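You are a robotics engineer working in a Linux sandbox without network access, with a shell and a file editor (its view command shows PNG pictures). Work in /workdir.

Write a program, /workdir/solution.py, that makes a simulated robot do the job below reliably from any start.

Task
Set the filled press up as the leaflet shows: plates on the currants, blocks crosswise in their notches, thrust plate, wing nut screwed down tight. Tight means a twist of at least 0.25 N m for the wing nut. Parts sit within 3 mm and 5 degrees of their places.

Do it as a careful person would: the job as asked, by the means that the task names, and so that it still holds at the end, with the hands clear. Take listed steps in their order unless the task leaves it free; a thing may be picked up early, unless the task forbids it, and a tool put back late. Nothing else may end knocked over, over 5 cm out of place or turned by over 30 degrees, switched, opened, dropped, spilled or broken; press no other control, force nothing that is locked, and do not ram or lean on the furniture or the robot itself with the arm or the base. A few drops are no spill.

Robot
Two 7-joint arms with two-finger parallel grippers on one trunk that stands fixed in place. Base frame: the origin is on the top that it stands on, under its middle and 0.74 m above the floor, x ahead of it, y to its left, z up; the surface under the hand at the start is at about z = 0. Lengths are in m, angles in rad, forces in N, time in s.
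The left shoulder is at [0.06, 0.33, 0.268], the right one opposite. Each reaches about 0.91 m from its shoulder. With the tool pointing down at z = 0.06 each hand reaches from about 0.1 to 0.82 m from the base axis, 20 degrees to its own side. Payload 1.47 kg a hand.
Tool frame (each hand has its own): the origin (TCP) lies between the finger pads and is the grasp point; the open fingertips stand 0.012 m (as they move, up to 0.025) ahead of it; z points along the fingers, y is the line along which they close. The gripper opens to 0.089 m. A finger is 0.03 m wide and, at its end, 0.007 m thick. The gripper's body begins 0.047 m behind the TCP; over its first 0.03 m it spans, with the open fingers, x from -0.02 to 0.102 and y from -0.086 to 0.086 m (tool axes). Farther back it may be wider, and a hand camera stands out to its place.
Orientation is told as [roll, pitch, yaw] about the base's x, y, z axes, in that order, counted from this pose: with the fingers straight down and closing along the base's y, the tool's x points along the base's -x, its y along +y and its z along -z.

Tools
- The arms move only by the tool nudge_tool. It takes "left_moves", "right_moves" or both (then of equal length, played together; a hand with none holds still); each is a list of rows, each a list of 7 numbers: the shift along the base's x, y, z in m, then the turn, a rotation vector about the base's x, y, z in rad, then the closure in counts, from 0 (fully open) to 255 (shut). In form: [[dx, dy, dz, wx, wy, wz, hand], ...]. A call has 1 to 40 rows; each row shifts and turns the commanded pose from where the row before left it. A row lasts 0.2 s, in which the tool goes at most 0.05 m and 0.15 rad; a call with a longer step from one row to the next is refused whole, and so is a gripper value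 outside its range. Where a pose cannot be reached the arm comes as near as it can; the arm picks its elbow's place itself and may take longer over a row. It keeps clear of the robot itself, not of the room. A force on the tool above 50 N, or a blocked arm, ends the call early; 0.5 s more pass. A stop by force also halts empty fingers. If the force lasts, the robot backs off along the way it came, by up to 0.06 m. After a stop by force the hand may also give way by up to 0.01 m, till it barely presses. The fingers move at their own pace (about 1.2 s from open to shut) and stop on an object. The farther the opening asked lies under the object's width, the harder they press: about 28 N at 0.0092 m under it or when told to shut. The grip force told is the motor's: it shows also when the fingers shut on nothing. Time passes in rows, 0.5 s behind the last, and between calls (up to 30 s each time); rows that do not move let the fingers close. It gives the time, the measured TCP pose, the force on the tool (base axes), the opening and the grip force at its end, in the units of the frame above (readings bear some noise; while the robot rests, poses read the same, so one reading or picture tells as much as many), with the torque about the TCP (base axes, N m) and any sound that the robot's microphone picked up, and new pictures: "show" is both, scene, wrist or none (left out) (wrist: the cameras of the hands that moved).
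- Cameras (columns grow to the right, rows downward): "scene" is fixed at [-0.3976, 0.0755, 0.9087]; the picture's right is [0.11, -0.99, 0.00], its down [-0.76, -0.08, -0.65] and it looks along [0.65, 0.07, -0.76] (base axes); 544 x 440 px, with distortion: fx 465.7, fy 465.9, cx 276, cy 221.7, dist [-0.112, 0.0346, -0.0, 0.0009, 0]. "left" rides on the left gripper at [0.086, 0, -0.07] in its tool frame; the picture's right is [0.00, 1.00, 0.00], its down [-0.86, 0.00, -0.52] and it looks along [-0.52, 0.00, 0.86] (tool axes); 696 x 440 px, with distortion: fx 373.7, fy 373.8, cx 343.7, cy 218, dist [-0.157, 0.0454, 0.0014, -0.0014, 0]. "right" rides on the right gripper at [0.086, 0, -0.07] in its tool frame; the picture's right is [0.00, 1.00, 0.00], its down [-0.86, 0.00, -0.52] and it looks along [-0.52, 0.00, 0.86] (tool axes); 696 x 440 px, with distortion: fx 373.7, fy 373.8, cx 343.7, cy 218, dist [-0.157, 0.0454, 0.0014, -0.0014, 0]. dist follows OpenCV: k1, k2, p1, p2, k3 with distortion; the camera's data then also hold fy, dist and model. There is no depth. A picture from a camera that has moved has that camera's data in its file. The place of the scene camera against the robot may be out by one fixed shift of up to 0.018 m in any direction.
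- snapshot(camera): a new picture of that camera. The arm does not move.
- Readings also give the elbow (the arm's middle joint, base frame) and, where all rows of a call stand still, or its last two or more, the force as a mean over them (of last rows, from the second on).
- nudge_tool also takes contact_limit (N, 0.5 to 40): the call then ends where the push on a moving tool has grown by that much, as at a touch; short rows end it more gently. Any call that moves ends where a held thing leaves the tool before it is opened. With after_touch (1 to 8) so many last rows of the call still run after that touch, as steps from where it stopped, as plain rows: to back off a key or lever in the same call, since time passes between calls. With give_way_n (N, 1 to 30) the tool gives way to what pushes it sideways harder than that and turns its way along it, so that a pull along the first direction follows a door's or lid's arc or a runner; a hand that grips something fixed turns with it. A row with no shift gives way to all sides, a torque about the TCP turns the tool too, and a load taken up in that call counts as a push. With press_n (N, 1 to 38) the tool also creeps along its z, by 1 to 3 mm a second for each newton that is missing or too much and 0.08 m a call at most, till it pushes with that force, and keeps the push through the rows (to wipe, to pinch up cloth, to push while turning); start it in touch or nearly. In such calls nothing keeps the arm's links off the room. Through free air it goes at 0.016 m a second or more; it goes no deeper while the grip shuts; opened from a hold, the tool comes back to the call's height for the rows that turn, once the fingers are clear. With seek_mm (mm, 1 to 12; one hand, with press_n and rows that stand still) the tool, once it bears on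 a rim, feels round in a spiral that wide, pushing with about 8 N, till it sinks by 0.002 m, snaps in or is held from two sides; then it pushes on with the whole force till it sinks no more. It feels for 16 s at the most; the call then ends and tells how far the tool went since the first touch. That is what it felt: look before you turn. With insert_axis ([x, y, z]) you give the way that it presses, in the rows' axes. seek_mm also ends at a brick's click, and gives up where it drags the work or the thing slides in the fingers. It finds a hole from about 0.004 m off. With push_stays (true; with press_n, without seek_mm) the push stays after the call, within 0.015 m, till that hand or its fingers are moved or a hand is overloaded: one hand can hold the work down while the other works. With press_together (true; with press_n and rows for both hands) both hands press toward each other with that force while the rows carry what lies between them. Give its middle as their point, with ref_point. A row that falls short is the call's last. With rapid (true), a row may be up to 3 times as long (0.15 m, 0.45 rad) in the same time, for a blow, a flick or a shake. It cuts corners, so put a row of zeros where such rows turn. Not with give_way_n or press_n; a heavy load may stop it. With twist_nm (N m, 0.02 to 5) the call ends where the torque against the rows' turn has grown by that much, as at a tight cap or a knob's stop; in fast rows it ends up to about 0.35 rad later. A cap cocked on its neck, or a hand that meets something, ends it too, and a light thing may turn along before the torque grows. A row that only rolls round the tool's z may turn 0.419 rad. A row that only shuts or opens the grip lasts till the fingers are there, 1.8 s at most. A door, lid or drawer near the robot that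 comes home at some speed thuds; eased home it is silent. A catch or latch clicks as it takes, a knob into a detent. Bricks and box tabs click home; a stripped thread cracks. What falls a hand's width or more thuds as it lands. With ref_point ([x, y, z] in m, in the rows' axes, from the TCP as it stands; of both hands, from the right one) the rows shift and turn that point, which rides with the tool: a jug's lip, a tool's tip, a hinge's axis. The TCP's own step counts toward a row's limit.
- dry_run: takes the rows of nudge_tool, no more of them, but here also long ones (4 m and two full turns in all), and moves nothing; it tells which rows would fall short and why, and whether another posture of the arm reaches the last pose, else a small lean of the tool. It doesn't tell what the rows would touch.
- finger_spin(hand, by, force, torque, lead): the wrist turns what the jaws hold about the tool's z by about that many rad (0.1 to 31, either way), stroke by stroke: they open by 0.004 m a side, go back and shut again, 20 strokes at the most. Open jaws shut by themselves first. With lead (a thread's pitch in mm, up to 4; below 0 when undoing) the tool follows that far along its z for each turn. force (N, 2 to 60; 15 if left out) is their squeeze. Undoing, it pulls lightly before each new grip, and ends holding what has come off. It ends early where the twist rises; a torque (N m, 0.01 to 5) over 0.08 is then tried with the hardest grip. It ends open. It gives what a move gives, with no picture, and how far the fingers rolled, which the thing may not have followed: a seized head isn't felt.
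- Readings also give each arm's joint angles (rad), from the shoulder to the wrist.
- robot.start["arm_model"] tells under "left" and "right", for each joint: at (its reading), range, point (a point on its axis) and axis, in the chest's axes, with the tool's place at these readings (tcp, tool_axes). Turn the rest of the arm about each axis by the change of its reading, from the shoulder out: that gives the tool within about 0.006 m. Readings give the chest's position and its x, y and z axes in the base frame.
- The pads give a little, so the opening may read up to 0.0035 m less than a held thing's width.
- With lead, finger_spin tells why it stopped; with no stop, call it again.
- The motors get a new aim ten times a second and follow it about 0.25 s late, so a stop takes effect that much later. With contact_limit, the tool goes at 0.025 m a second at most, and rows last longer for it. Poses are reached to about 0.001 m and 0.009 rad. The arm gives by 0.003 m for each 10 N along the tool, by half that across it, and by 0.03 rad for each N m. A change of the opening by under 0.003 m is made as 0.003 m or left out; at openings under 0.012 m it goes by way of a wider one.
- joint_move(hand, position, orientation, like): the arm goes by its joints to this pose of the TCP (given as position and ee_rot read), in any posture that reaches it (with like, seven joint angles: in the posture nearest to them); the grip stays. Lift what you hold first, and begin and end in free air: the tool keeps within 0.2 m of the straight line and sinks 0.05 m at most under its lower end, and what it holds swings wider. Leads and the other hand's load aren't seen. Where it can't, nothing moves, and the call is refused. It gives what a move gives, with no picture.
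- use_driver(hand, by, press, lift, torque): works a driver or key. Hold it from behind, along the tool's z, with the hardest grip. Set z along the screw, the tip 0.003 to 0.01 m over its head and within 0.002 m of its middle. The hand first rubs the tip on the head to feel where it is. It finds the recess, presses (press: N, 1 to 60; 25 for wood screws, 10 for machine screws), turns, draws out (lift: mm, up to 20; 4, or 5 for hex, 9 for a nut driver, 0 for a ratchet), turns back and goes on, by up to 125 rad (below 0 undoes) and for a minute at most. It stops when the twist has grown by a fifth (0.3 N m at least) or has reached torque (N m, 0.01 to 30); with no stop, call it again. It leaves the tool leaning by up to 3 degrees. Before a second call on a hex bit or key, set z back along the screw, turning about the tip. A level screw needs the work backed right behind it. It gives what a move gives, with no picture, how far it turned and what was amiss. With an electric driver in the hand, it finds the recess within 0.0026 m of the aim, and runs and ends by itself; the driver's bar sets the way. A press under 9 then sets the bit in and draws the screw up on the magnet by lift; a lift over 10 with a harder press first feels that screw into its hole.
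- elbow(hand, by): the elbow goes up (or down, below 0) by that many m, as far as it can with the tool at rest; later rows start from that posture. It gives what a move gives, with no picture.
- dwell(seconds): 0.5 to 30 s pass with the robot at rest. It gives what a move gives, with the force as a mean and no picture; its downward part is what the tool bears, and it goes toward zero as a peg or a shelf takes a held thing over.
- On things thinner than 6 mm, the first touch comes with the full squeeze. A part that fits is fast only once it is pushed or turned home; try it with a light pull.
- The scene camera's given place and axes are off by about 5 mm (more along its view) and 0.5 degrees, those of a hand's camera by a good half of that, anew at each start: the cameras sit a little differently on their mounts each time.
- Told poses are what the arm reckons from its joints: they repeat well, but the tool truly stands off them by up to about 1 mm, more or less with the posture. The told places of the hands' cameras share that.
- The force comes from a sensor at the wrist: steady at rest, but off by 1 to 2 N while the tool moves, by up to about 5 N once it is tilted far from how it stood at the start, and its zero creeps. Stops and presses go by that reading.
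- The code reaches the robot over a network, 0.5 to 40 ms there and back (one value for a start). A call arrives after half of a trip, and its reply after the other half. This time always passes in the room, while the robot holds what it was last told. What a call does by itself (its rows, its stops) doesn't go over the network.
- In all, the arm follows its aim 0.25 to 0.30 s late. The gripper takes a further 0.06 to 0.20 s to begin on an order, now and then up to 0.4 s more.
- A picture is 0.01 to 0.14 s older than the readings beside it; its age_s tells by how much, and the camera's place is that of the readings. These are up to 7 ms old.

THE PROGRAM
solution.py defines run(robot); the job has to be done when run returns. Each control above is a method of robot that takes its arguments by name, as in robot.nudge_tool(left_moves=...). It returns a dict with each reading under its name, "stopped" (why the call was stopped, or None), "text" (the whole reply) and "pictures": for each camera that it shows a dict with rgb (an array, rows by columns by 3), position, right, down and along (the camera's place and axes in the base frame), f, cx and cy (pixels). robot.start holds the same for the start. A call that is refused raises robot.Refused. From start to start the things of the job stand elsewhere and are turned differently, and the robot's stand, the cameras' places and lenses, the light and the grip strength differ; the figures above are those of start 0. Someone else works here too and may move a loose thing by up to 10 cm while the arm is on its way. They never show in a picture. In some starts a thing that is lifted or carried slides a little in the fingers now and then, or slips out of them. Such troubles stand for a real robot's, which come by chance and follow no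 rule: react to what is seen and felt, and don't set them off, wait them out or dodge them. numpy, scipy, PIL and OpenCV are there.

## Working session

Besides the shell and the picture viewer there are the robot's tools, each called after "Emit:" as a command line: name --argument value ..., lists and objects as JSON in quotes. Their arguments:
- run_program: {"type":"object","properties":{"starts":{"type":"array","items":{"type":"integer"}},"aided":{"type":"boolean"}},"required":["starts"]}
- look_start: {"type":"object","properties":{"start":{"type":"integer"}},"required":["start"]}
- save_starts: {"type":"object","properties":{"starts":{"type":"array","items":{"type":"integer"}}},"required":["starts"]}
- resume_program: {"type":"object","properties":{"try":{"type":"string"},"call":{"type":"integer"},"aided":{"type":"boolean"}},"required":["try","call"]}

Start 0 reads:
clock: 0.0
left_position: [0.3585, 0.2925, 0.377]
left_ee_rot: [0.0, 0.0, 0.0]
left_wrist_force: [0.0, 0.0, 0.0]
left_torque: [0.0, 0.0, 0.0]
left_grip_width: 0.0889
left_grasp_force: 0.1
left_joint angles: [0.829, -0.675, -0.449, 2.126, -0.276, 1.639, -2.691]
left_elbow: [-0.0219, 0.4531, 0.526]
right_position: [0.3853, -0.0684, 0.4411]
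right_ee_rot: [0.001, 0.0, 0.0]
right_wrist_force: [0.0, 0.0, 0.0]
right_torque: [0.0, 0.0, 0.0]
right_grip_width: 0.0889
right_grasp_force: 0.0
right_joint angles: [0.607, -0.136, 0.061, 1.573, 0.009, 1.703, -2.471]
right_elbow: [0.068, -0.32, 0.5651]
chest position: [-0.0, 0.0002, 0.268]
chest axes: [[1.0, -0.0002, 0.0], [0.0002, 1.0, 0.0], [0.0, 0.0, 1.0]]
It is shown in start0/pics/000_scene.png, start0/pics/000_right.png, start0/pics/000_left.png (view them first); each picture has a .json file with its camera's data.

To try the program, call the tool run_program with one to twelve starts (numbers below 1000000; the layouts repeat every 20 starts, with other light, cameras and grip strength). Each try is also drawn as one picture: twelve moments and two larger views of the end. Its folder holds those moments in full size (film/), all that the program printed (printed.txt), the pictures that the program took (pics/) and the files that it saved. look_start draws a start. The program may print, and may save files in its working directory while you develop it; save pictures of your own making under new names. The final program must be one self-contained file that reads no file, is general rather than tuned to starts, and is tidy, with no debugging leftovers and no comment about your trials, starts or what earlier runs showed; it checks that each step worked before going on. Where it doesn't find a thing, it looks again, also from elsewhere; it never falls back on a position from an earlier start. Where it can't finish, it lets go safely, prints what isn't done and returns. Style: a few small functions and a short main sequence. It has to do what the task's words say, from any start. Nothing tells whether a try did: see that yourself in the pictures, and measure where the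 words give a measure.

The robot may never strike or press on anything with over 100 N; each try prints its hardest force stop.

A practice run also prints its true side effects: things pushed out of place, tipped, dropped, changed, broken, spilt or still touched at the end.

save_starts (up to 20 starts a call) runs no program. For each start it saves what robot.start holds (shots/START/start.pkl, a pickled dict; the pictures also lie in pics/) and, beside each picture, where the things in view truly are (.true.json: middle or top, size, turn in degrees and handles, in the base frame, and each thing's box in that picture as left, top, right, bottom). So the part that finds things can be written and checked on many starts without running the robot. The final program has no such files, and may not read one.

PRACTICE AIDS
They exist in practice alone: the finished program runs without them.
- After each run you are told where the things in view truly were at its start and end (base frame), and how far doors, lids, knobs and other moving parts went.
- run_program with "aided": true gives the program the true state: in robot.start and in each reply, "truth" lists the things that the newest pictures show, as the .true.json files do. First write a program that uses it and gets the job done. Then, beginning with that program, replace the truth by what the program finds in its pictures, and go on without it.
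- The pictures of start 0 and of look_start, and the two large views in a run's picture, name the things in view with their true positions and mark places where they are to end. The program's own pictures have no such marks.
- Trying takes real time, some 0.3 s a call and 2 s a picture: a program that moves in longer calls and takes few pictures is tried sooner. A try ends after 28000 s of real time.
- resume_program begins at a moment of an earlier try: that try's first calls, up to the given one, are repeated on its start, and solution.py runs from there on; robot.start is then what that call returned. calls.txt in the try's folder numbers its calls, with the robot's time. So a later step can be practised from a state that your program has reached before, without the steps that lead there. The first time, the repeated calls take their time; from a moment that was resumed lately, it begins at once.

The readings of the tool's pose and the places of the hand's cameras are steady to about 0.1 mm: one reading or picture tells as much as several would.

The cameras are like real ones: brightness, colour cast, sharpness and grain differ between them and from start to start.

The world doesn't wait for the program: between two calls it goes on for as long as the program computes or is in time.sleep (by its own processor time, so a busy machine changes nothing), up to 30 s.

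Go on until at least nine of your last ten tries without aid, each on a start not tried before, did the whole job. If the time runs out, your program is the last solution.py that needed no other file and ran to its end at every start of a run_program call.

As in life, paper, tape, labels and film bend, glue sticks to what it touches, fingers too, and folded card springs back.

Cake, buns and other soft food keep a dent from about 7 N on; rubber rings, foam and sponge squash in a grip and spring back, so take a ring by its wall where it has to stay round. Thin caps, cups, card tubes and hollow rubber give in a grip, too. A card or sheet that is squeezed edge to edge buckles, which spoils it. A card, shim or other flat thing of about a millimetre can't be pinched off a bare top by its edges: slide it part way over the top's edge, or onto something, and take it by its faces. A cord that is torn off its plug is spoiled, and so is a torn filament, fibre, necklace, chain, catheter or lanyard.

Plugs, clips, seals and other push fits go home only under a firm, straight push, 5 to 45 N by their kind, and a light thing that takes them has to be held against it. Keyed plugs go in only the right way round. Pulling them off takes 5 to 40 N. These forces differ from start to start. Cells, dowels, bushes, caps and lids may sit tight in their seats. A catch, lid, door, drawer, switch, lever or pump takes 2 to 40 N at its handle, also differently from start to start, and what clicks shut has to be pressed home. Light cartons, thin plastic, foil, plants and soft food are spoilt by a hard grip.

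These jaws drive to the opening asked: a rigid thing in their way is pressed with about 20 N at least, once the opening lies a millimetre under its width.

```bash
cd /workdir && ls -laR . | head -50 && cat start0/pics/*.json && nproc && free -g && python3 -c "import cv2, scipy, numpy; print(cv2.__version__, scipy.__version__, numpy.__version__)"
```

```text
.:
total 16
drwxr-xr-x  4 agent agent 4096 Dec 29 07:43 .
drwxr-xr-x 22 root  root  4096 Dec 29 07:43 ..
drwxr-xr-x  2 agent agent 4096 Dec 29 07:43 pics
drwxr-xr-x  3 agent agent 4096 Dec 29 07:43 start0

./pics:
total 8
drwxr-xr-x 2 agent agent 4096 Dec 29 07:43 .
drwxr-xr-x 4 agent agent 4096 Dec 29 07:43 ..

./start0:
total 12
drwxr-xr-x 3 agent agent 4096 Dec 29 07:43 .
drwxr-xr-x 4 agent agent 4096 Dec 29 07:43 ..
drwxr-xr-x 2 agent agent 4096 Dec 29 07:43 pics

./start0/pics:
total 1160
drwxr-xr-x 2 agent agent   4096 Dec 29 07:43 .
drwxr-xr-x 3 agent agent   4096 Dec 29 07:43 ..
-rw-r--r-- 1 agent agent    271 Jan  1  1970 000_left.json
-rw-r--r-- 1 agent agent 373627 Jan  1  1970 000_left.png
-rw-r--r-- 1 agent agent    273 Jan  1  1970 000_right.json
-rw-r--r-- 1 agent agent 453371 Jan  1  1970 000_right.png
-rw-r--r-- 1 agent agent    274 Jan  1  1970 000_scene.json
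-rw-r--r-- 1 agent agent 334018 Jan  1  1970 000_scene.png
{"position": [0.2724, 0.2921, 0.4464], "right": [0.0003, 1.0, 0.0014], "down": [0.856, -0.0009, 0.5169], "along": [0.5169, 0.0011, -0.856], "f": 373.7, "cx": 343.7, "cy": 218.0, "fy": 373.8, "dist": [-0.157, 0.0454, 0.0014, -0.0014, 0], "model": "radial", "age_s": 0.034}{"position": [0.2997, -0.0675, 0.5111], "right": [-0.0005, 1.0, 0.001], "down": [0.8558, -0.0002, 0.5172], "along": [0.5172, 0.0011, -0.8558], "f": 373.7, "cx": 343.7, "cy": 218.0, "fy": 373.8, "dist": [-0.157, 0.0454, 0.0014, -0.0014, 0], "model": "radial", "age_s": 0.02}{"position": [-0.3976, 0.0755, 0.9087], "right": [0.1086, -0.9941, 0.0], "down": [-0.7552, -0.0825, -0.6503], "along": [0.6464, 0.0706, -0.7597], "f": 465.7, "cx": 276.0, "cy": 221.7, "fy": 465.9, "dist": [-0.112, 0.0346, -0.0, 0.0009, 0], "model": "radial", "age_s": 0.131}2
               total        used        free      shared  buff/cache   available
Mem:               3           0           3           0           0           3
Swap:              0           0           0
4.12.0 1.16.1 2.3.5
```

View /workdir/start0/pics/000_scene.png

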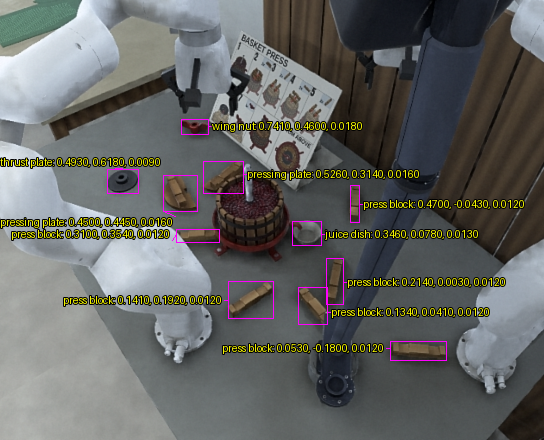

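View /workdir/start0/pics/000_right.png

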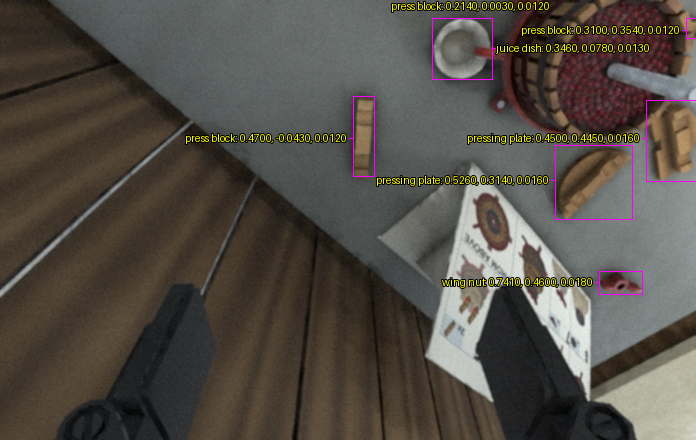

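View /workdir/start0/pics/000_left.png

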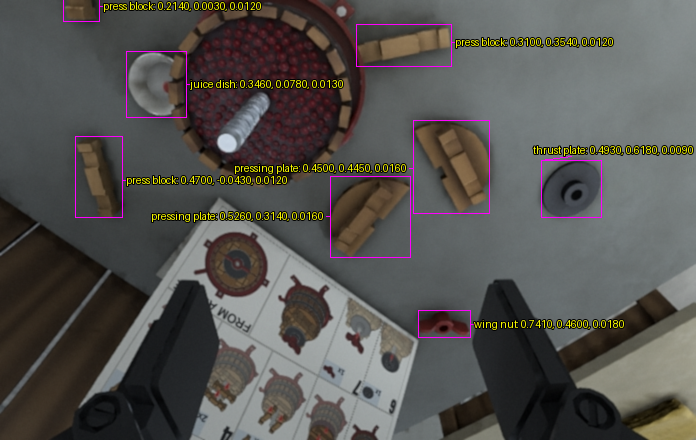

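Emit:
save_starts --starts '[0,1,2,3,4,5,6,7,8,9,10,11,12,13,14,15,16,17,18,19]'

```text
shots/0: start.pkl, pics/000_scene.true.json, pics/000_right.true.json, pics/000_left.true.json
shots/1: start.pkl, pics/000_scene.true.json, pics/000_right.true.json, pics/000_left.true.json
shots/2: start.pkl, pics/000_scene.true.json, pics/000_right.true.json, pics/000_left.true.json
shots/3: start.pkl, pics/000_scene.true.json, pics/000_right.true.json, pics/000_left.true.json
shots/4: start.pkl, pics/000_scene.true.json, pics/000_right.true.json, pics/000_left.true.json
shots/5: start.pkl, pics/000_scene.true.json, pics/000_right.true.json, pics/000_left.true.json
shots/6: start.pkl, pics/000_scene.true.json, pics/000_right.true.json, pics/000_left.true.json
shots/7: start.pkl, pics/000_scene.true.json, pics/000_right.true.json, pics/000_left.true.json
shots/8: start.pkl, pics/000_scene.true.json, pics/000_right.true.json, pics/000_left.true.json
shots/9: start.pkl, pics/000_scene.true.json, pics/000_right.true.json, pics/000_left.true.json
shots/10: start.pkl, pics/000_scene.true.json, pics/000_right.true.json, pics/000_left.true.json
shots/11: start.pkl, pics/000_scene.true.json, pics/000_right.true.json, pics/000_left.true.json
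shots/12: start.pkl, pics/000_scene.true.json, pics/000_right.true.json, pics/000_left.true.json
shots/13: start.pkl, pics/000_scene.true.json, pics/000_right.true.json, pics/000_left.true.json
shots/14: start.pkl, pics/000_scene.true.json, pics/000_right.true.json, pics/000_left.true.json
shots/15: start.pkl, pics/000_scene.true.json, pics/000_right.true.json, pics/000_left.true.json
shots/16: start.pkl, pics/000_scene.true.json, pics/000_right.true.json, pics/000_left.true.json
shots/17: start.pkl, pics/000_scene.true.json, pics/000_right.true.json, pics/000_left.true.json
shots/18: start.pkl, pics/000_scene.true.json, pics/000_right.true.json, pics/000_left.true.json
shots/19: start.pkl, pics/000_scene.true.json, pics/000_right.true.json, pics/000_left.true.json
```

```bash
cd /workdir && ls -la shots/0 shots/0/pics && cat shots/0/pics/000_scene.true.json && python3 -c "
import pickle
d=pickle.load(open('shots/0/start.pkl','rb'))
for k,v in d.items():
    if k=='pictures':
        for c,p in v.items():
            print(c,{kk:(vv if kk!='rgb' else vv.shape) for kk,vv in p.items()})
    else: print(k,repr(v))
"
```

```text
shots/0:
total 2516
drwxr-xr-x  3 agent agent    4096 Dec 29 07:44 .
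drwxr-xr-x 22 agent agent    4096 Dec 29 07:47 ..
drwxr-xr-x  2 agent agent    4096 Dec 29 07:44 pics
-rw-r--r--  1 agent agent 2560489 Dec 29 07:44 start.pkl

shots/0/pics:
total 1184
drwxr-xr-x 2 agent agent   4096 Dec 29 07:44 .
drwxr-xr-x 3 agent agent   4096 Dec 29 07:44 ..
-rw-r--r-- 1 agent agent    271 Jan  1  1970 000_left.json
-rw-r--r-- 1 agent agent 375976 Jan  1  1970 000_left.png
-rw-r--r-- 1 agent agent   1798 Jan  1  1970 000_left.true.json
-rw-r--r-- 1 agent agent    273 Jan  1  1970 000_right.json
-rw-r--r-- 1 agent agent 471171 Jan  1  1970 000_right.png
-rw-r--r-- 1 agent agent   1771 Jan  1  1970 000_right.true.json
-rw-r--r-- 1 agent agent    274 Jan  1  1970 000_scene.json
-rw-r--r-- 1 agent agent 326594 Jan  1  1970 000_scene.png
-rw-r--r-- 1 agent agent   1892 Jan  1  1970 000_scene.true.json
{"time_s": 0.0, "things": [{"name": "pressing plate", "centre": [0.45, 0.445, 0.016], "size": [0.138, 0.067, 0.032], "yaw": 33.0, "tilt": 0, "foot_top_z": [0.0, 0.032], "box": [163, 175, 197, 211]}, {"name": "pressing plate", "centre": [0.526, 0.314, 0.016], "size": [0.138, 0.067, 0.032], "yaw": 146.0, "tilt": 0, "foot_top_z": [0.0, 0.032], "box": [203, 161, 243, 193]}, {"name": "press block", "centre": [0.31, 0.354, 0.012], "size": [0.11, 0.02, 0.024], "yaw": -78.0, "tilt": 0, "foot_top_z": [0.0, 0.024], "box": [176, 229, 219, 242]}, {"name": "press block", "centre": [0.47, -0.043, 0.012], "size": [0.11, 0.02, 0.024], "yaw": 178.0, "tilt": 0, "foot_top_z": [0.0, 0.024], "box": [350, 185, 359, 222]}, {"name": "press block", "centre": [0.053, -0.18, 0.012], "size": [0.11, 0.02, 0.024], "yaw": 91.0, "tilt": 0, "foot_top_z": [0.0, 0.024], "box": [390, 341, 446, 360]}, {"name": "press block", "centre": [0.134, 0.041, 0.012], "size": [0.11, 0.02, 0.024], "yaw": 41.0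, "tilt": 0, "foot_top_z": [0.0, 0.024], "box": [298, 287, 327, 324]}, {"name": "press block", "centre": [0.141, 0.192, 0.012], "size": [0.11, 0.02, 0.024], "yaw": 133.0, "tilt": 0, "foot_top_z": [0.0, 0.024], "box": [228, 281, 273, 318]}, {"name": "press block", "centre": [0.214, 0.003, 0.012], "size": [0.11, 0.02, 0.024], "yaw": 173.0, "tilt": 0, "foot_top_z": [0.0, 0.024], "box": [326, 258, 343, 304]}, {"name": "thrust plate", "centre": [0.493, 0.618, 0.009], "size": [0.088, 0.088, 0.018], "yaw": 99.0, "tilt": 0, "foot_top_z": [0.0, 0.018], "box": [107, 169, 138, 193]}, {"name": "wing nut", "centre": [0.741, 0.46, 0.018], "size": [0.087, 0.032, 0.036], "yaw": 83.0, "tilt": 0, "foot_top_z": [0.0, 0.036], "box": [181, 119, 208, 134]}, {"name": "juice dish", "centre": [0.346, 0.078, 0.013], "size": [0.072, 0.068, 0.025], "yaw": -135.0, "tilt": 0, "foot_top_z": [0.0, 0.025], "box": [292, 221, 321, 245]}]}stopped None
text 'clock: 0.0\nleft_position: [0.3585, 0.2925, 0.377]\nleft_ee_rot: [0.0, 0.0, 0.0]\nleft_wrist_force: [0.0, 0.0, 0.0]\nleft_torque: [0.0, 0.0, 0.0]\nleft_grip_width: 0.0889\nleft_grasp_force: 0.1\nleft_joint angles: [0.829, -0.675, -0.449, 2.126, -0.276, 1.639, -2.691]\nleft_elbow: [-0.0219, 0.4531, 0.526]\nright_position: [0.3853, -0.0684, 0.4411]\nright_ee_rot: [0.001, 0.0, 0.0]\nright_wrist_force: [0.0, 0.0, 0.0]\nright_torque: [0.0, 0.0, 0.0]\nright_grip_width: 0.0889\nright_grasp_force: 0.0\nright_joint angles: [0.607, -0.136, 0.061, 1.573, 0.009, 1.703, -2.471]\nright_elbow: [0.068, -0.32, 0.5651]\nchest position: [-0.0, 0.0002, 0.268]\nchest axes: [[1.0, -0.0002, 0.0], [0.0002, 1.0, 0.0], [0.0, 0.0, 1.0]]'
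clock 0.0
left_position [0.3585, 0.2925, 0.377]
left_ee_rot [0.0, 0.0, 0.0]
left_wrist_force [0.0, 0.0, 0.0]
left_torque [0.0, 0.0, 0.0]
left_grip_width 0.0889
left_grasp_force 0.1
left_joint angles [0.829, -0.675, -0.449, 2.126, -0.276, 1.639, -2.691]
left_elbow [-0.0219, 0.4531, 0.526]
right_position [0.3853, -0.0684, 0.4411]
right_ee_rot [0.001, 0.0, 0.0]
right_wrist_force [0.0, 0.0, 0.0]
right_torque [0.0, 0.0, 0.0]
right_grip_width 0.0889
right_grasp_force 0.0
right_joint angles [0.607, -0.136, 0.061, 1.573, 0.009, 1.703, -2.471]
right_elbow [0.068, -0.32, 0.5651]
chest position [-0.0, 0.0002, 0.268]
chest axes [[1.0, -0.0002, 0.0], [0.0002, 1.0, 0.0], [0.0, 0.0, 1.0]]
scene {'position': array([-0.3976,  0.0755,  0.9087]), 'right': array([ 0.1086, -0.9941,  0.    ]), 'down': array([-0.7552, -0.0825, -0.6503]), 'along': array([ 0.6464,  0.0706, -0.7597]), 'f': 465.7, 'cx': 276.0, 'cy': 221.7, 'fy': 465.9, 'dist': array([-0.112 ,  0.0346, -0.    ,  0.0009,  0.    ]), 'model': 'radial', 'age_s': 0.131, 'rgb': (440, 544, 3)}
right {'position': array([ 0.2997, -0.0675,  0.5111]), 'right': array([-5.e-04,  1.e+00,  1.e-03]), 'down': array([ 8.558e-01, -2.000e-04,  5.172e-01]), 'along': array([ 0.5172,  0.0011, -0.8558]), 'f': 373.7, 'cx': 343.7, 'cy': 218.0, 'fy': 373.8, 'dist': array([-0.157 ,  0.0454,  0.0014, -0.0014,  0.    ]), 'model': 'radial', 'age_s': 0.02, 'rgb': (440, 696, 3)}
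left {'position': array([0.2724, 0.2921, 0.4464]), 'right': array([3.0e-04, 1.0e+00, 1.4e-03]), 'down': array([ 0.856 , -0.0009,  0.5169]), 'along': array([ 0.5169,  0.0011, -0.856 ]), 'f': 373.7, 'cx': 343.7, 'cy': 218.0, 'fy': 373.8, 'dist': array([-0.157 ,  0.0454,  0.0014, -0.0014,  0.    ]), 'model': 'radial', 'age_s': 0.034, 'rgb': (440, 696, 3)}
arm_model {'left': {'at': [0.82868, -0.67597, -0.44803, 2.12616, -0.27594, 1.63869, -2.6913], 'range': [[-3.05433, 3.05433], [-2.02458, 2.05949], [-3.05433, 3.05433], [-0.05236, 3.15905], [-3.05433, 3.05433], [-1.65806, 3.10669], [-3.05433, 3.05433]], 'point': [[0.06, 0.33, 0.0], [0.06, 0.33, 0.0], [-0.0639, 0.4651, 0.2286], [-0.0222, 0.4533, 0.2582], [0.29, 0.3256, 0.3559], [0.29, 0.3256, 0.3559], [0.3584, 0.2926, 0.2589]], 'axis': [[0.0, 0.0, -1.0], [0.737, 0.6759, 0.0], [0.4229, -0.4611, -0.7801], [0.4358, 0.8582, -0.2711], [-0.8981, 0.4346, -0.0679], [0.4356, 0.9002, 0.0008], [-0.0003, -0.0007, 1.0]], 'slides': [False, False, False, False, False, False, False], 'tcp': [0.3585, 0.2927, 0.1091], 'tool_axes': [[-1.0, 0.0004, -0.0003], [0.0004, 1.0, 0.0007], [0.0003, 0.0007, -1.0]]}, 'right': {'at': [0.6079, -0.13631, 0.06196, 1.57307, 0.00803, 1.70379, -2.47174], 'range': [[-3.05433, 3.05433], [-2.02458, 2.05949], [-3.05433, 3.05433], [-0.05236, 3.15905], [-3.05433, 3.05433], [-1.65806, 3.10669], [-3.05433, 3.05433]], 'point': [[0.06, -0.33, 0.0], [0.06, -0.33, 0.0], [0.0273, -0.3527, 0.2903], [0.0681, -0.3204, 0.2974], [0.3256, -0.1154, 0.4199], [0.3256, -0.1154, 0.4199], [0.3852, -0.0682, 0.3229]], 'axis': [[0.0, 0.0, 1.0], [-0.5711, 0.8209, 0.0], [-0.1115, -0.0776, 0.9907], [-0.6204, 0.7843, -0.0084], [0.7766, 0.6157, 0.1333], [-0.6212, 0.7836, -0.0004], [0.0007, 0.0001, -1.0]], 'slides': [False, False, False, False, False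, False, False], 'tcp': [0.3853, -0.0682, 0.1731], 'tool_axes': [[-1.0, -0.0004, -0.0007], [-0.0004, 1.0, 0.0001], [0.0007, 0.0001, -1.0]]}}
```

```bash
cd /workdir && cat > /tmp/mont.py <<'E'
import pickle,cv2,numpy as np,json
for g in range(0,20,6):
    ims=[]
    for s in range(g,min(g+6,20)):
        d=pickle.load(open(f'shots/{s}/start.pkl','rb'))
        im=d['pictures']['scene']['rgb'][:,:,::-1].copy()
        cv2.putText(im,str(s),(5,430),0,0.8,(0,255,255),2)
        ims.append(im)
    while len(ims)<6: ims.append(np.zeros_like(ims[0]))
    cv2.imwrite(f'/tmp/m{g}.png',np.vstack([np.hstack(ims[:3]),np.hstack(ims[3:])]))
for s in range(20):
    d=pickle.load(open(f'shots/{s}/start.pkl','rb'))
    print(s,d['left_position'],d['right_position'],d['left_ee_rot'],d['pictures']['scene']['position'], d['pictures']['left']['f'],d['pictures']['left']['rgb'].shape)
    T={}
    for c in ('scene','left','right'):
        for t in json.load(open(f'shots/{s}/pics/000_{c}.true.json'))['things']:
            T[(t['name'],tuple(t['centre']))]=t
    print('   ',[(t['name'].split()[-1][:2]+t['name'][0],t['centre'][:2],t['yaw']) for t in T.values()])
    print('   ',{(t['name'],tuple(t['size']),t['tilt']) for t in T.values()})
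E
python3 /tmp/mont.py
```

```text
0 [0.3585, 0.2925, 0.377] [0.3853, -0.0684, 0.4411] [0.0, 0.0, 0.0] [-0.3976  0.0755  0.9087] 373.7 (440, 696, 3)
    [('plp', [0.45, 0.445], 33.0), ('plp', [0.526, 0.314], 146.0), ('blp', [0.31, 0.354], -78.0), ('blp', [0.47, -0.043], 178.0), ('blp', [0.053, -0.18], 91.0), ('blp', [0.134, 0.041], 41.0), ('blp', [0.141, 0.192], 133.0), ('blp', [0.214, 0.003], 173.0), ('plt', [0.493, 0.618], 99.0), ('nuw', [0.741, 0.46], 83.0), ('dij', [0.346, 0.078], -135.0)]
    {('press block', (0.11, 0.02, 0.024), 0), ('pressing plate', (0.138, 0.067, 0.032), 0), ('juice dish', (0.072, 0.068, 0.025), 0), ('wing nut', (0.087, 0.032, 0.036), 0), ('thrust plate', (0.088, 0.088, 0.018), 0)}
1 [0.4256, 0.4955, 0.4425] [0.3907, -0.0115, 0.4248] [0.0, 0.0, -0.002] [-0.2381 -0.1252  0.8461] 373.7 (440, 696, 3)
    [('plp', [0.476, 0.49], 127.0), ('plp', [0.551, 0.327], -164.0), ('blp', [0.47, -0.12], -5.0), ('blp', [0.214, 0.116], -60.0), ('blp', [0.33, 0.051], 120.0), ('blp', [0.28, 0.273], 99.0), ('blp', [0.322, -0.1], -152.0), ('blp', [0.139, -0.115], 114.0), ('plt', [0.622, 0.567], -6.0), ('nuw', [0.762, 0.486], -72.0), ('dij', [0.417, 0.078], -135.0)]
    {('press block', (0.11, 0.02, 0.024), 0), ('pressing plate', (0.138, 0.067, 0.032), 0), ('juice dish', (0.072, 0.068, 0.025), 0), ('wing nut', (0.087, 0.032, 0.036), 0), ('thrust plate', (0.088, 0.088, 0.018), 0)}
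2 [0.3276, 0.465, 0.3966] [0.3182, 0.0367, 0.4133] [0.002, 0.0, 0.0] [0.6212 0.935  0.8791] 373.7 (440, 696, 3)
    [('plp', [0.431, 0.384], 135.0), ('plp', [0.542, 0.452], -14.0), ('blp', [0.22, 0.17], 129.0), ('blp', [0.275, 0.353], 64.0), ('blp', [0.185, 0.062], -55.0), ('blp', [0.096, -0.129], -5.0), ('blp', [0.394, -0.088], -57.0), ('blp', [0.289, -0.14], 119.0), ('plt', [0.737, 0.495], -19.0), ('nuw', [0.629, 0.553], -93.0), ('dij', [0.417, 0.078], -135.0)]
    {('press block', (0.11, 0.02, 0.024), 0), ('pressing plate', (0.138, 0.067, 0.032), 0), ('juice dish', (0.072, 0.068, 0.025), 0), ('wing nut', (0.087, 0.032, 0.036), 0), ('thrust plate', (0.088, 0.088, 0.018), 0)}
3 [0.2977, 0.2545, 0.4355] [0.3189, -0.0304, 0.3804] [0.0, -0.002, 0.0] [0.6637 1.4384 1.5278] 373.7 (440, 696, 3)
    [('plp', [0.389, 0.378], -142.0), ('plp', [0.56, 0.338], -135.0), ('blp', [0.27, 0.272], -118.0), ('blp', [0.567, 0.231], 37.0), ('blp', [0.489, -0.086], 74.0), ('blp', [0.321, 0.01], -128.0), ('blp', [0.172, 0.121], 20.0), ('blp', [0.355, -0.139], -129.0), ('plt', [0.666, 0.488], -94.0), ('nuw', [0.479, 0.479], 74.0), ('dij', [0.417, 0.078], -135.0)]
    {('press block', (0.11, 0.02, 0.024), 0), ('pressing plate', (0.138, 0.067, 0.032), 0), ('juice dish', (0.072, 0.068, 0.025), 0), ('wing nut', (0.087, 0.032, 0.036), 0), ('thrust plate', (0.088, 0.088, 0.018), 0)}
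4 [0.3721, 0.1216, 0.4445] [0.3507, -0.1755, 0.3979] [0.0, 0.0, -0.002] [1.7404 0.7101 1.0645] 373.7 (440, 696, 3)
    [('plp', [0.658, -0.007], -19.0), ('plp', [0.643, -0.126], 174.0), ('blp', [0.226, 0.146], -105.0), ('blp', [0.431, 0.18], 110.0), ('blp', [0.251, -0.003], -130.0), ('blp', [0.222, -0.281], -37.0), ('blp', [0.13, 0.031], -168.0), ('blp', [0.098, -0.197], 124.0), ('plt', [0.801, 0.079], -169.0), ('nuw', [0.841, -0.153], -3.0), ('dij', [0.35, -0.14], 180.0)]
    {('press block', (0.11, 0.02, 0.024), 0), ('pressing plate', (0.138, 0.067, 0.032), 0), ('juice dish', (0.072, 0.068, 0.025), 0), ('wing nut', (0.087, 0.032, 0.036), 0), ('thrust plate', (0.088, 0.088, 0.018), 0)}
5 [0.3785, 0.4692, 0.3741] [0.3913, 0.0056, 0.3894] [0.0, 0.0, 0.0] [0.6367 1.4136 0.99  ] 373.7 (440, 696, 3)
    [('plp', [0.386, 0.389], -25.0), ('plp', [0.664, 0.33], -128.0), ('blp', [0.359, -0.137], 68.0), ('blp', [0.31, 0.037], 176.0), ('blp', [0.537, 0.077], -120.0), ('blp', [0.215, 0.315], 69.0), ('blp', [0.114, -0.175], 58.0), ('blp', [0.134, 0.14], 31.0), ('plt', [0.44, 0.519], -140.0), ('nuw', [0.649, 0.584], -147.0), ('dij', [0.417, 0.078], -135.0)]
    {('press block', (0.11, 0.02, 0.024), 0), ('pressing plate', (0.138, 0.067, 0.032), 0), ('juice dish', (0.072, 0.068, 0.025), 0), ('wing nut', (0.087, 0.032, 0.036), 0), ('thrust plate', (0.088, 0.088, 0.018), 0)}
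6 [0.3523, 0.3004, 0.4203] [0.4629, 0.0038, 0.3567] [0.0, 0.0, 0.0] [0.8275 1.3279 0.9041] 373.7 (440, 696, 3)
    [('plp', [0.389, 0.39], -146.0), ('plp', [0.751, 0.486], 32.0), ('blp', [0.279, -0.178], -46.0), ('blp', [0.234, 0.176], 93.0), ('blp', [0.4, -0.075], -74.0), ('blp', [0.259, 0.062], 19.0), ('blp', [0.352, -0.162], -32.0), ('blp', [0.109, -0.096], -146.0), ('plt', [0.636, 0.586], -164.0), ('nuw', [0.561, 0.306], -150.0), ('dij', [0.417, 0.078], -135.0)]
    {('press block', (0.11, 0.02, 0.024), 0), ('pressing plate', (0.138, 0.067, 0.032), 0), ('juice dish', (0.072, 0.068, 0.025), 0), ('wing nut', (0.087, 0.032, 0.036), 0), ('thrust plate', (0.088, 0.088, 0.018), 0)}
7 [0.3838, 0.0797, 0.4513] [0.3683, -0.2804, 0.3552] [0.0, 0.0, 0.0] [1.3238 0.4667 1.0971] 373.7 (440, 696, 3)
    [('plp', [0.569, 0.146], 21.0), ('plp', [0.666, -0.063], -45.0), ('blp', [0.295, 0.227], -102.0), ('blp', [0.234, -0.122], 79.0), ('blp', [0.25, -0.02], -179.0), ('blp', [0.196, -0.32], -113.0), ('blp', [0.321, 0.086], 169.0), ('blp', [0.081, -0.106], -70.0), ('plt', [0.868, 0.075], -142.0), ('nuw', [0.894, -0.099], -178.0), ('dij', [0.35, -0.14], 180.0), ('lel', [0.709, -0.347], -177.0)]
    {('press block', (0.11, 0.02, 0.024), 0), ('pressing plate', (0.138, 0.067, 0.032), 0), ('leaflet', (0.42, 0.193, 0.265), 0), ('juice dish', (0.072, 0.068, 0.025), 0), ('wing nut', (0.087, 0.032, 0.036), 0), ('thrust plate', (0.088, 0.088, 0.018), 0)}
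8 [0.4405, 0.4798, 0.3563] [0.3183, 0.0389, 0.3683] [0.0, -0.002, 0.0] [0.4369 1.1481 0.7607] 373.7 (440, 696, 3)
    [('plp', [0.496, 0.495], -102.0), ('plp', [0.635, 0.366], 173.0), ('blp', [0.224, 0.295], -92.0), ('blp', [0.196, 0.131], -99.0), ('blp', [0.082, 0.059], 112.0), ('blp', [0.355, -0.01], -3.0), ('blp', [0.363, -0.176], -139.0), ('blp', [0.205, -0.061], -156.0), ('plt', [0.688, 0.596], 51.0), ('nuw', [0.755, 0.494], 44.0), ('dij', [0.417, 0.078], -135.0)]
    {('press block', (0.11, 0.02, 0.024), 0), ('pressing plate', (0.138, 0.067, 0.032), 0), ('juice dish', (0.072, 0.068, 0.025), 0), ('wing nut', (0.087, 0.032, 0.036), 0), ('thrust plate', (0.088, 0.088, 0.018), 0)}
9 [0.3534, 0.2989, 0.3664] [0.3843, -0.0764, 0.3645] [0.0, 0.0, 0.0] [0.5038 0.8721 0.9357] 373.7 (440, 696, 3)
    [('plp', [0.386, 0.45], -57.0), ('plp', [0.567, 0.299], -30.0), ('blp', [0.442, -0.064], -130.0), ('blp', [0.362, -0.02], -15.0), ('blp', [0.33, -0.2], -46.0), ('blp', [0.128, 0.126], -156.0), ('blp', [0.108, -0.084], 13.0), ('blp', [0.312, -0.099], -36.0), ('plt', [0.574, 0.543], -175.0), ('nuw', [0.785, 0.483], 27.0), ('dij', [0.417, 0.078], -135.0)]
    {('press block', (0.11, 0.02, 0.024), 0), ('pressing plate', (0.138, 0.067, 0.032), 0), ('juice dish', (0.072, 0.068, 0.025), 0), ('wing nut', (0.087, 0.032, 0.036), 0), ('thrust plate', (0.088, 0.088, 0.018), 0)}
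10 [0.3548, 0.3951, 0.4382] [0.3197, 0.0254, 0.4464] [0.0, 0.0, 0.0] [0.8148 1.3045 0.9815] 373.7 (440, 696, 3)
    [('plp', [0.52, 0.465], 135.0), ('plp', [0.654, 0.315], -160.0), ('blp', [0.224, 0.226], 11.0), ('blp', [0.159, 0.105], -55.0), ('blp', [0.276, 0.06], -114.0), ('blp', [0.318, -0.077], 33.0), ('blp', [0.172, -0.036], -28.0), ('blp', [0.07, -0.117], 83.0), ('plt', [0.356, 0.392], -59.0), ('nuw', [0.755, 0.578], 39.0)]
    {('press block', (0.11, 0.02, 0.024), 0), ('wing nut', (0.087, 0.032, 0.036), 0), ('thrust plate', (0.088, 0.088, 0.018), 0), ('pressing plate', (0.138, 0.067, 0.032), 0)}
11 [0.3662, 0.283, 0.3591] [0.4619, -0.0379, 0.3514] [0.002, -0.002, -0.002] [0.6844 1.19   0.8848] 373.7 (440, 696, 3)
    [('plp', [0.328, 0.341], -99.0), ('plp', [0.565, 0.29], -114.0), ('blp', [0.197, 0.073], 38.0), ('blp', [0.182, -0.016], -140.0), ('blp', [0.296, -0.087], -87.0), ('blp', [0.317, -0.216], -41.0), ('blp', [0.17, 0.157], -123.0), ('blp', [0.108, -0.144], -40.0), ('plt', [0.554, 0.479], -138.0), ('nuw', [0.679, 0.385], -116.0), ('dij', [0.346, 0.007], -135.0), ('lel', [0.714, 0.142], -146.0)]
    {('press block', (0.11, 0.02, 0.024), 0), ('pressing plate', (0.138, 0.067, 0.032), 0), ('leaflet', (0.42, 0.193, 0.265), 0), ('juice dish', (0.072, 0.068, 0.025), 0), ('wing nut', (0.087, 0.032, 0.036), 0), ('thrust plate', (0.088, 0.088, 0.018), 0)}
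12 [0.3194, 0.2265, 0.4513] [0.4619, -0.0306, 0.3867] [0.0, 0.0, 0.0] [0.7501 0.916  0.7784] 373.7 (440, 696, 3)
    [('plp', [0.294, 0.38], 55.0), ('plp', [0.585, 0.295], 38.0), ('blp', [0.223, 0.11], -114.0), ('blp', [0.161, -0.161], -117.0), ('blp', [0.146, -0.002], 106.0), ('blp', [0.205, 0.207], 20.0), ('blp', [0.367, -0.158], -144.0), ('blp', [0.453, -0.025], -120.0), ('plt', [0.59, 0.499], -174.0), ('nuw', [0.736, 0.411], -92.0), ('dij', [0.382, 0.042], -135.0)]
    {('press block', (0.11, 0.02, 0.024), 0), ('pressing plate', (0.138, 0.067, 0.032), 0), ('juice dish', (0.072, 0.068, 0.025), 0), ('wing nut', (0.087, 0.032, 0.036), 0), ('thrust plate', (0.088, 0.088, 0.018), 0)}
13 [0.3445, 0.3102, 0.3669] [0.4624, -0.0232, 0.3781] [0.002, 0.002, 0.0] [0.7549 0.7941 0.8972] 373.7 (440, 696, 3)
    [('plp', [0.466, 0.467], -168.0), ('plp', [0.558, 0.353], -122.0), ('blp', [0.335, 0.387], -160.0), ('blp', [0.22, 0.079], 59.0), ('blp', [0.211, -0.072], 60.0), ('blp', [0.216, 0.244], -175.0), ('blp', [0.376, -0.202], -60.0), ('blp', [0.334, -0.008], -129.0), ('plt', [0.669, 0.472], -48.0), ('nuw', [0.755, 0.403], -167.0), ('dij', [0.417, 0.078], -135.0)]
    {('press block', (0.11, 0.02, 0.024), 0), ('pressing plate', (0.138, 0.067, 0.032), 0), ('juice dish', (0.072, 0.068, 0.025), 0), ('wing nut', (0.087, 0.032, 0.036), 0), ('thrust plate', (0.088, 0.088, 0.018), 0)}
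14 [0.439, 0.4926, 0.3652] [0.3201, -0.0078, 0.4511] [0.002, 0.0, 0.0] [0.7331 1.1955 1.1447] 373.7 (440, 696, 3)
    [('plp', [0.405, 0.406], 90.0), ('plp', [0.632, 0.387], 6.0), ('blp', [0.575, 0.087], 5.0), ('blp', [0.402, -0.112], -66.0), ('blp', [0.229, -0.002], 30.0), ('blp', [0.225, 0.131], -113.0), ('blp', [0.491, -0.006], -70.0), ('blp', [0.034, -0.102], 46.0), ('plt', [0.585, 0.601], -28.0), ('nuw', [0.751, 0.542], 113.0)]
    {('press block', (0.11, 0.02, 0.024), 0), ('wing nut', (0.087, 0.032, 0.036), 0), ('thrust plate', (0.088, 0.088, 0.018), 0), ('pressing plate', (0.138, 0.067, 0.032), 0)}
15 [0.3166, 0.23, 0.3714] [0.3879, -0.0534, 0.3503] [-0.002, 0.0, 0.0] [0.6739 1.2422 1.0326] 373.7 (440, 696, 3)
    [('plp', [0.544, 0.433], -123.0), ('plp', [0.588, 0.283], -117.0), ('blp', [0.259, 0.3], 108.0), ('blp', [0.253, 0.103], -124.0), ('blp', [0.445, -0.055], 39.0), ('blp', [0.119, -0.045], -137.0), ('blp', [0.28, -0.052], 65.0), ('blp', [0.237, -0.149], -55.0), ('plt', [0.715, 0.536], -69.0), ('nuw', [0.794, 0.455], -119.0), ('dij', [0.417, 0.078], -135.0)]
    {('press block', (0.11, 0.02, 0.024), 0), ('pressing plate', (0.138, 0.067, 0.032), 0), ('juice dish', (0.072, 0.068, 0.025), 0), ('wing nut', (0.087, 0.032, 0.036), 0), ('thrust plate', (0.088, 0.088, 0.018), 0)}
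16 [0.3289, 0.4151, 0.3985] [0.3178, 0.0364, 0.3923] [0.0, 0.0, 0.0] [0.4163 1.0856 0.8441] 373.7 (440, 696, 3)
    [('plp', [0.268, 0.448], 130.0), ('plp', [0.541, 0.371], -110.0), ('blp', [0.249, 0.123], 80.0), ('blp', [0.331, -0.048], -3.0), ('blp', [0.184, 0.349], -97.0), ('blp', [0.107, 0.19], -18.0), ('blp', [0.189, -0.075], 77.0), ('blp', [0.089, -0.167], 100.0), ('plt', [0.566, 0.577], -154.0), ('nuw', [0.674, 0.436], -148.0), ('dij', [0.346, 0.078], -135.0)]
    {('press block', (0.11, 0.02, 0.024), 0), ('pressing plate', (0.138, 0.067, 0.032), 0), ('juice dish', (0.072, 0.068, 0.025), 0), ('wing nut', (0.087, 0.032, 0.036), 0), ('thrust plate', (0.088, 0.088, 0.018), 0)}
17 [0.3828, 0.0818, 0.3699] [0.3506, -0.1742, 0.387] [0.0, 0.0, -0.002] [0.9938 0.366  0.8888] 373.7 (440, 696, 3)
    [('plp', [0.564, 0.108], -38.0), ('plp', [0.691, -0.124], -34.0), ('blp', [0.318, 0.117], 41.0), ('blp', [0.247, -0.06], 89.0), ('blp', [0.32, -0.002], -114.0), ('blp', [0.25, -0.189], -135.0), ('blp', [0.128, 0.006], -137.0), ('blp', [0.114, -0.131], 129.0), ('plt', [0.804, 0.037], 14.0), ('nuw', [0.678, -0.021], -1.0), ('dij', [0.35, -0.14], 180.0)]
    {('press block', (0.11, 0.02, 0.024), 0), ('pressing plate', (0.138, 0.067, 0.032), 0), ('juice dish', (0.072, 0.068, 0.025), 0), ('wing nut', (0.087, 0.032, 0.036), 0), ('thrust plate', (0.088, 0.088, 0.018), 0)}
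18 [0.3764, 0.1068, 0.3824] [0.319, -0.227, 0.4401] [-0.002, -0.002, 0.0] [1.2667 0.2075 0.8289] 373.7 (440, 696, 3)
    [('plp', [0.665, 0.031], 114.0), ('plp', [0.63, -0.132], 167.0), ('blp', [0.324, 0.051], -37.0), ('blp', [0.452, 0.116], 151.0), ('blp', [0.217, -0.066], 169.0), ('blp', [0.179, 0.033], 8.0), ('blp', [0.225, -0.207], -61.0), ('blp', [0.147, -0.181], -82.0), ('plt', [0.781, 0.203], -73.0), ('nuw', [0.78, -0.129], -72.0), ('dij', [0.35, -0.14], 180.0)]
    {('press block', (0.11, 0.02, 0.024), 0), ('pressing plate', (0.138, 0.067, 0.032), 0), ('juice dish', (0.072, 0.068, 0.025), 0), ('wing nut', (0.087, 0.032, 0.036), 0), ('thrust plate', (0.088, 0.088, 0.018), 0)}
19 [0.368, 0.5006, 0.4032] [0.3191, 0.0274, 0.4098] [0.002, -0.001, -0.002] [0.8511 1.5937 1.3758] 373.7 (440, 696, 3)
    [('plp', [0.512, 0.493], 164.0), ('plp', [0.528, 0.302], -148.0), ('blp', [0.39, 0.404], -144.0), ('blp', [0.099, 0.084], 135.0), ('blp', [0.214, 0.299], 124.0), ('blp', [0.168, 0.258], -41.0), ('blp', [0.318, -0.013], 60.0), ('blp', [0.248, 0.118], 156.0), ('plt', [0.663, 0.557], 150.0), ('nuw', [0.717, 0.422], 144.0), ('dij', [0.382, 0.113], -135.0)]
    {('press block', (0.11, 0.02, 0.024), 0), ('pressing plate', (0.138, 0.067, 0.032), 0), ('juice dish', (0.072, 0.068, 0.025), 0), ('wing nut', (0.087, 0.032, 0.036), 0), ('thrust plate', (0.088, 0.088, 0.018), 0)}
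```

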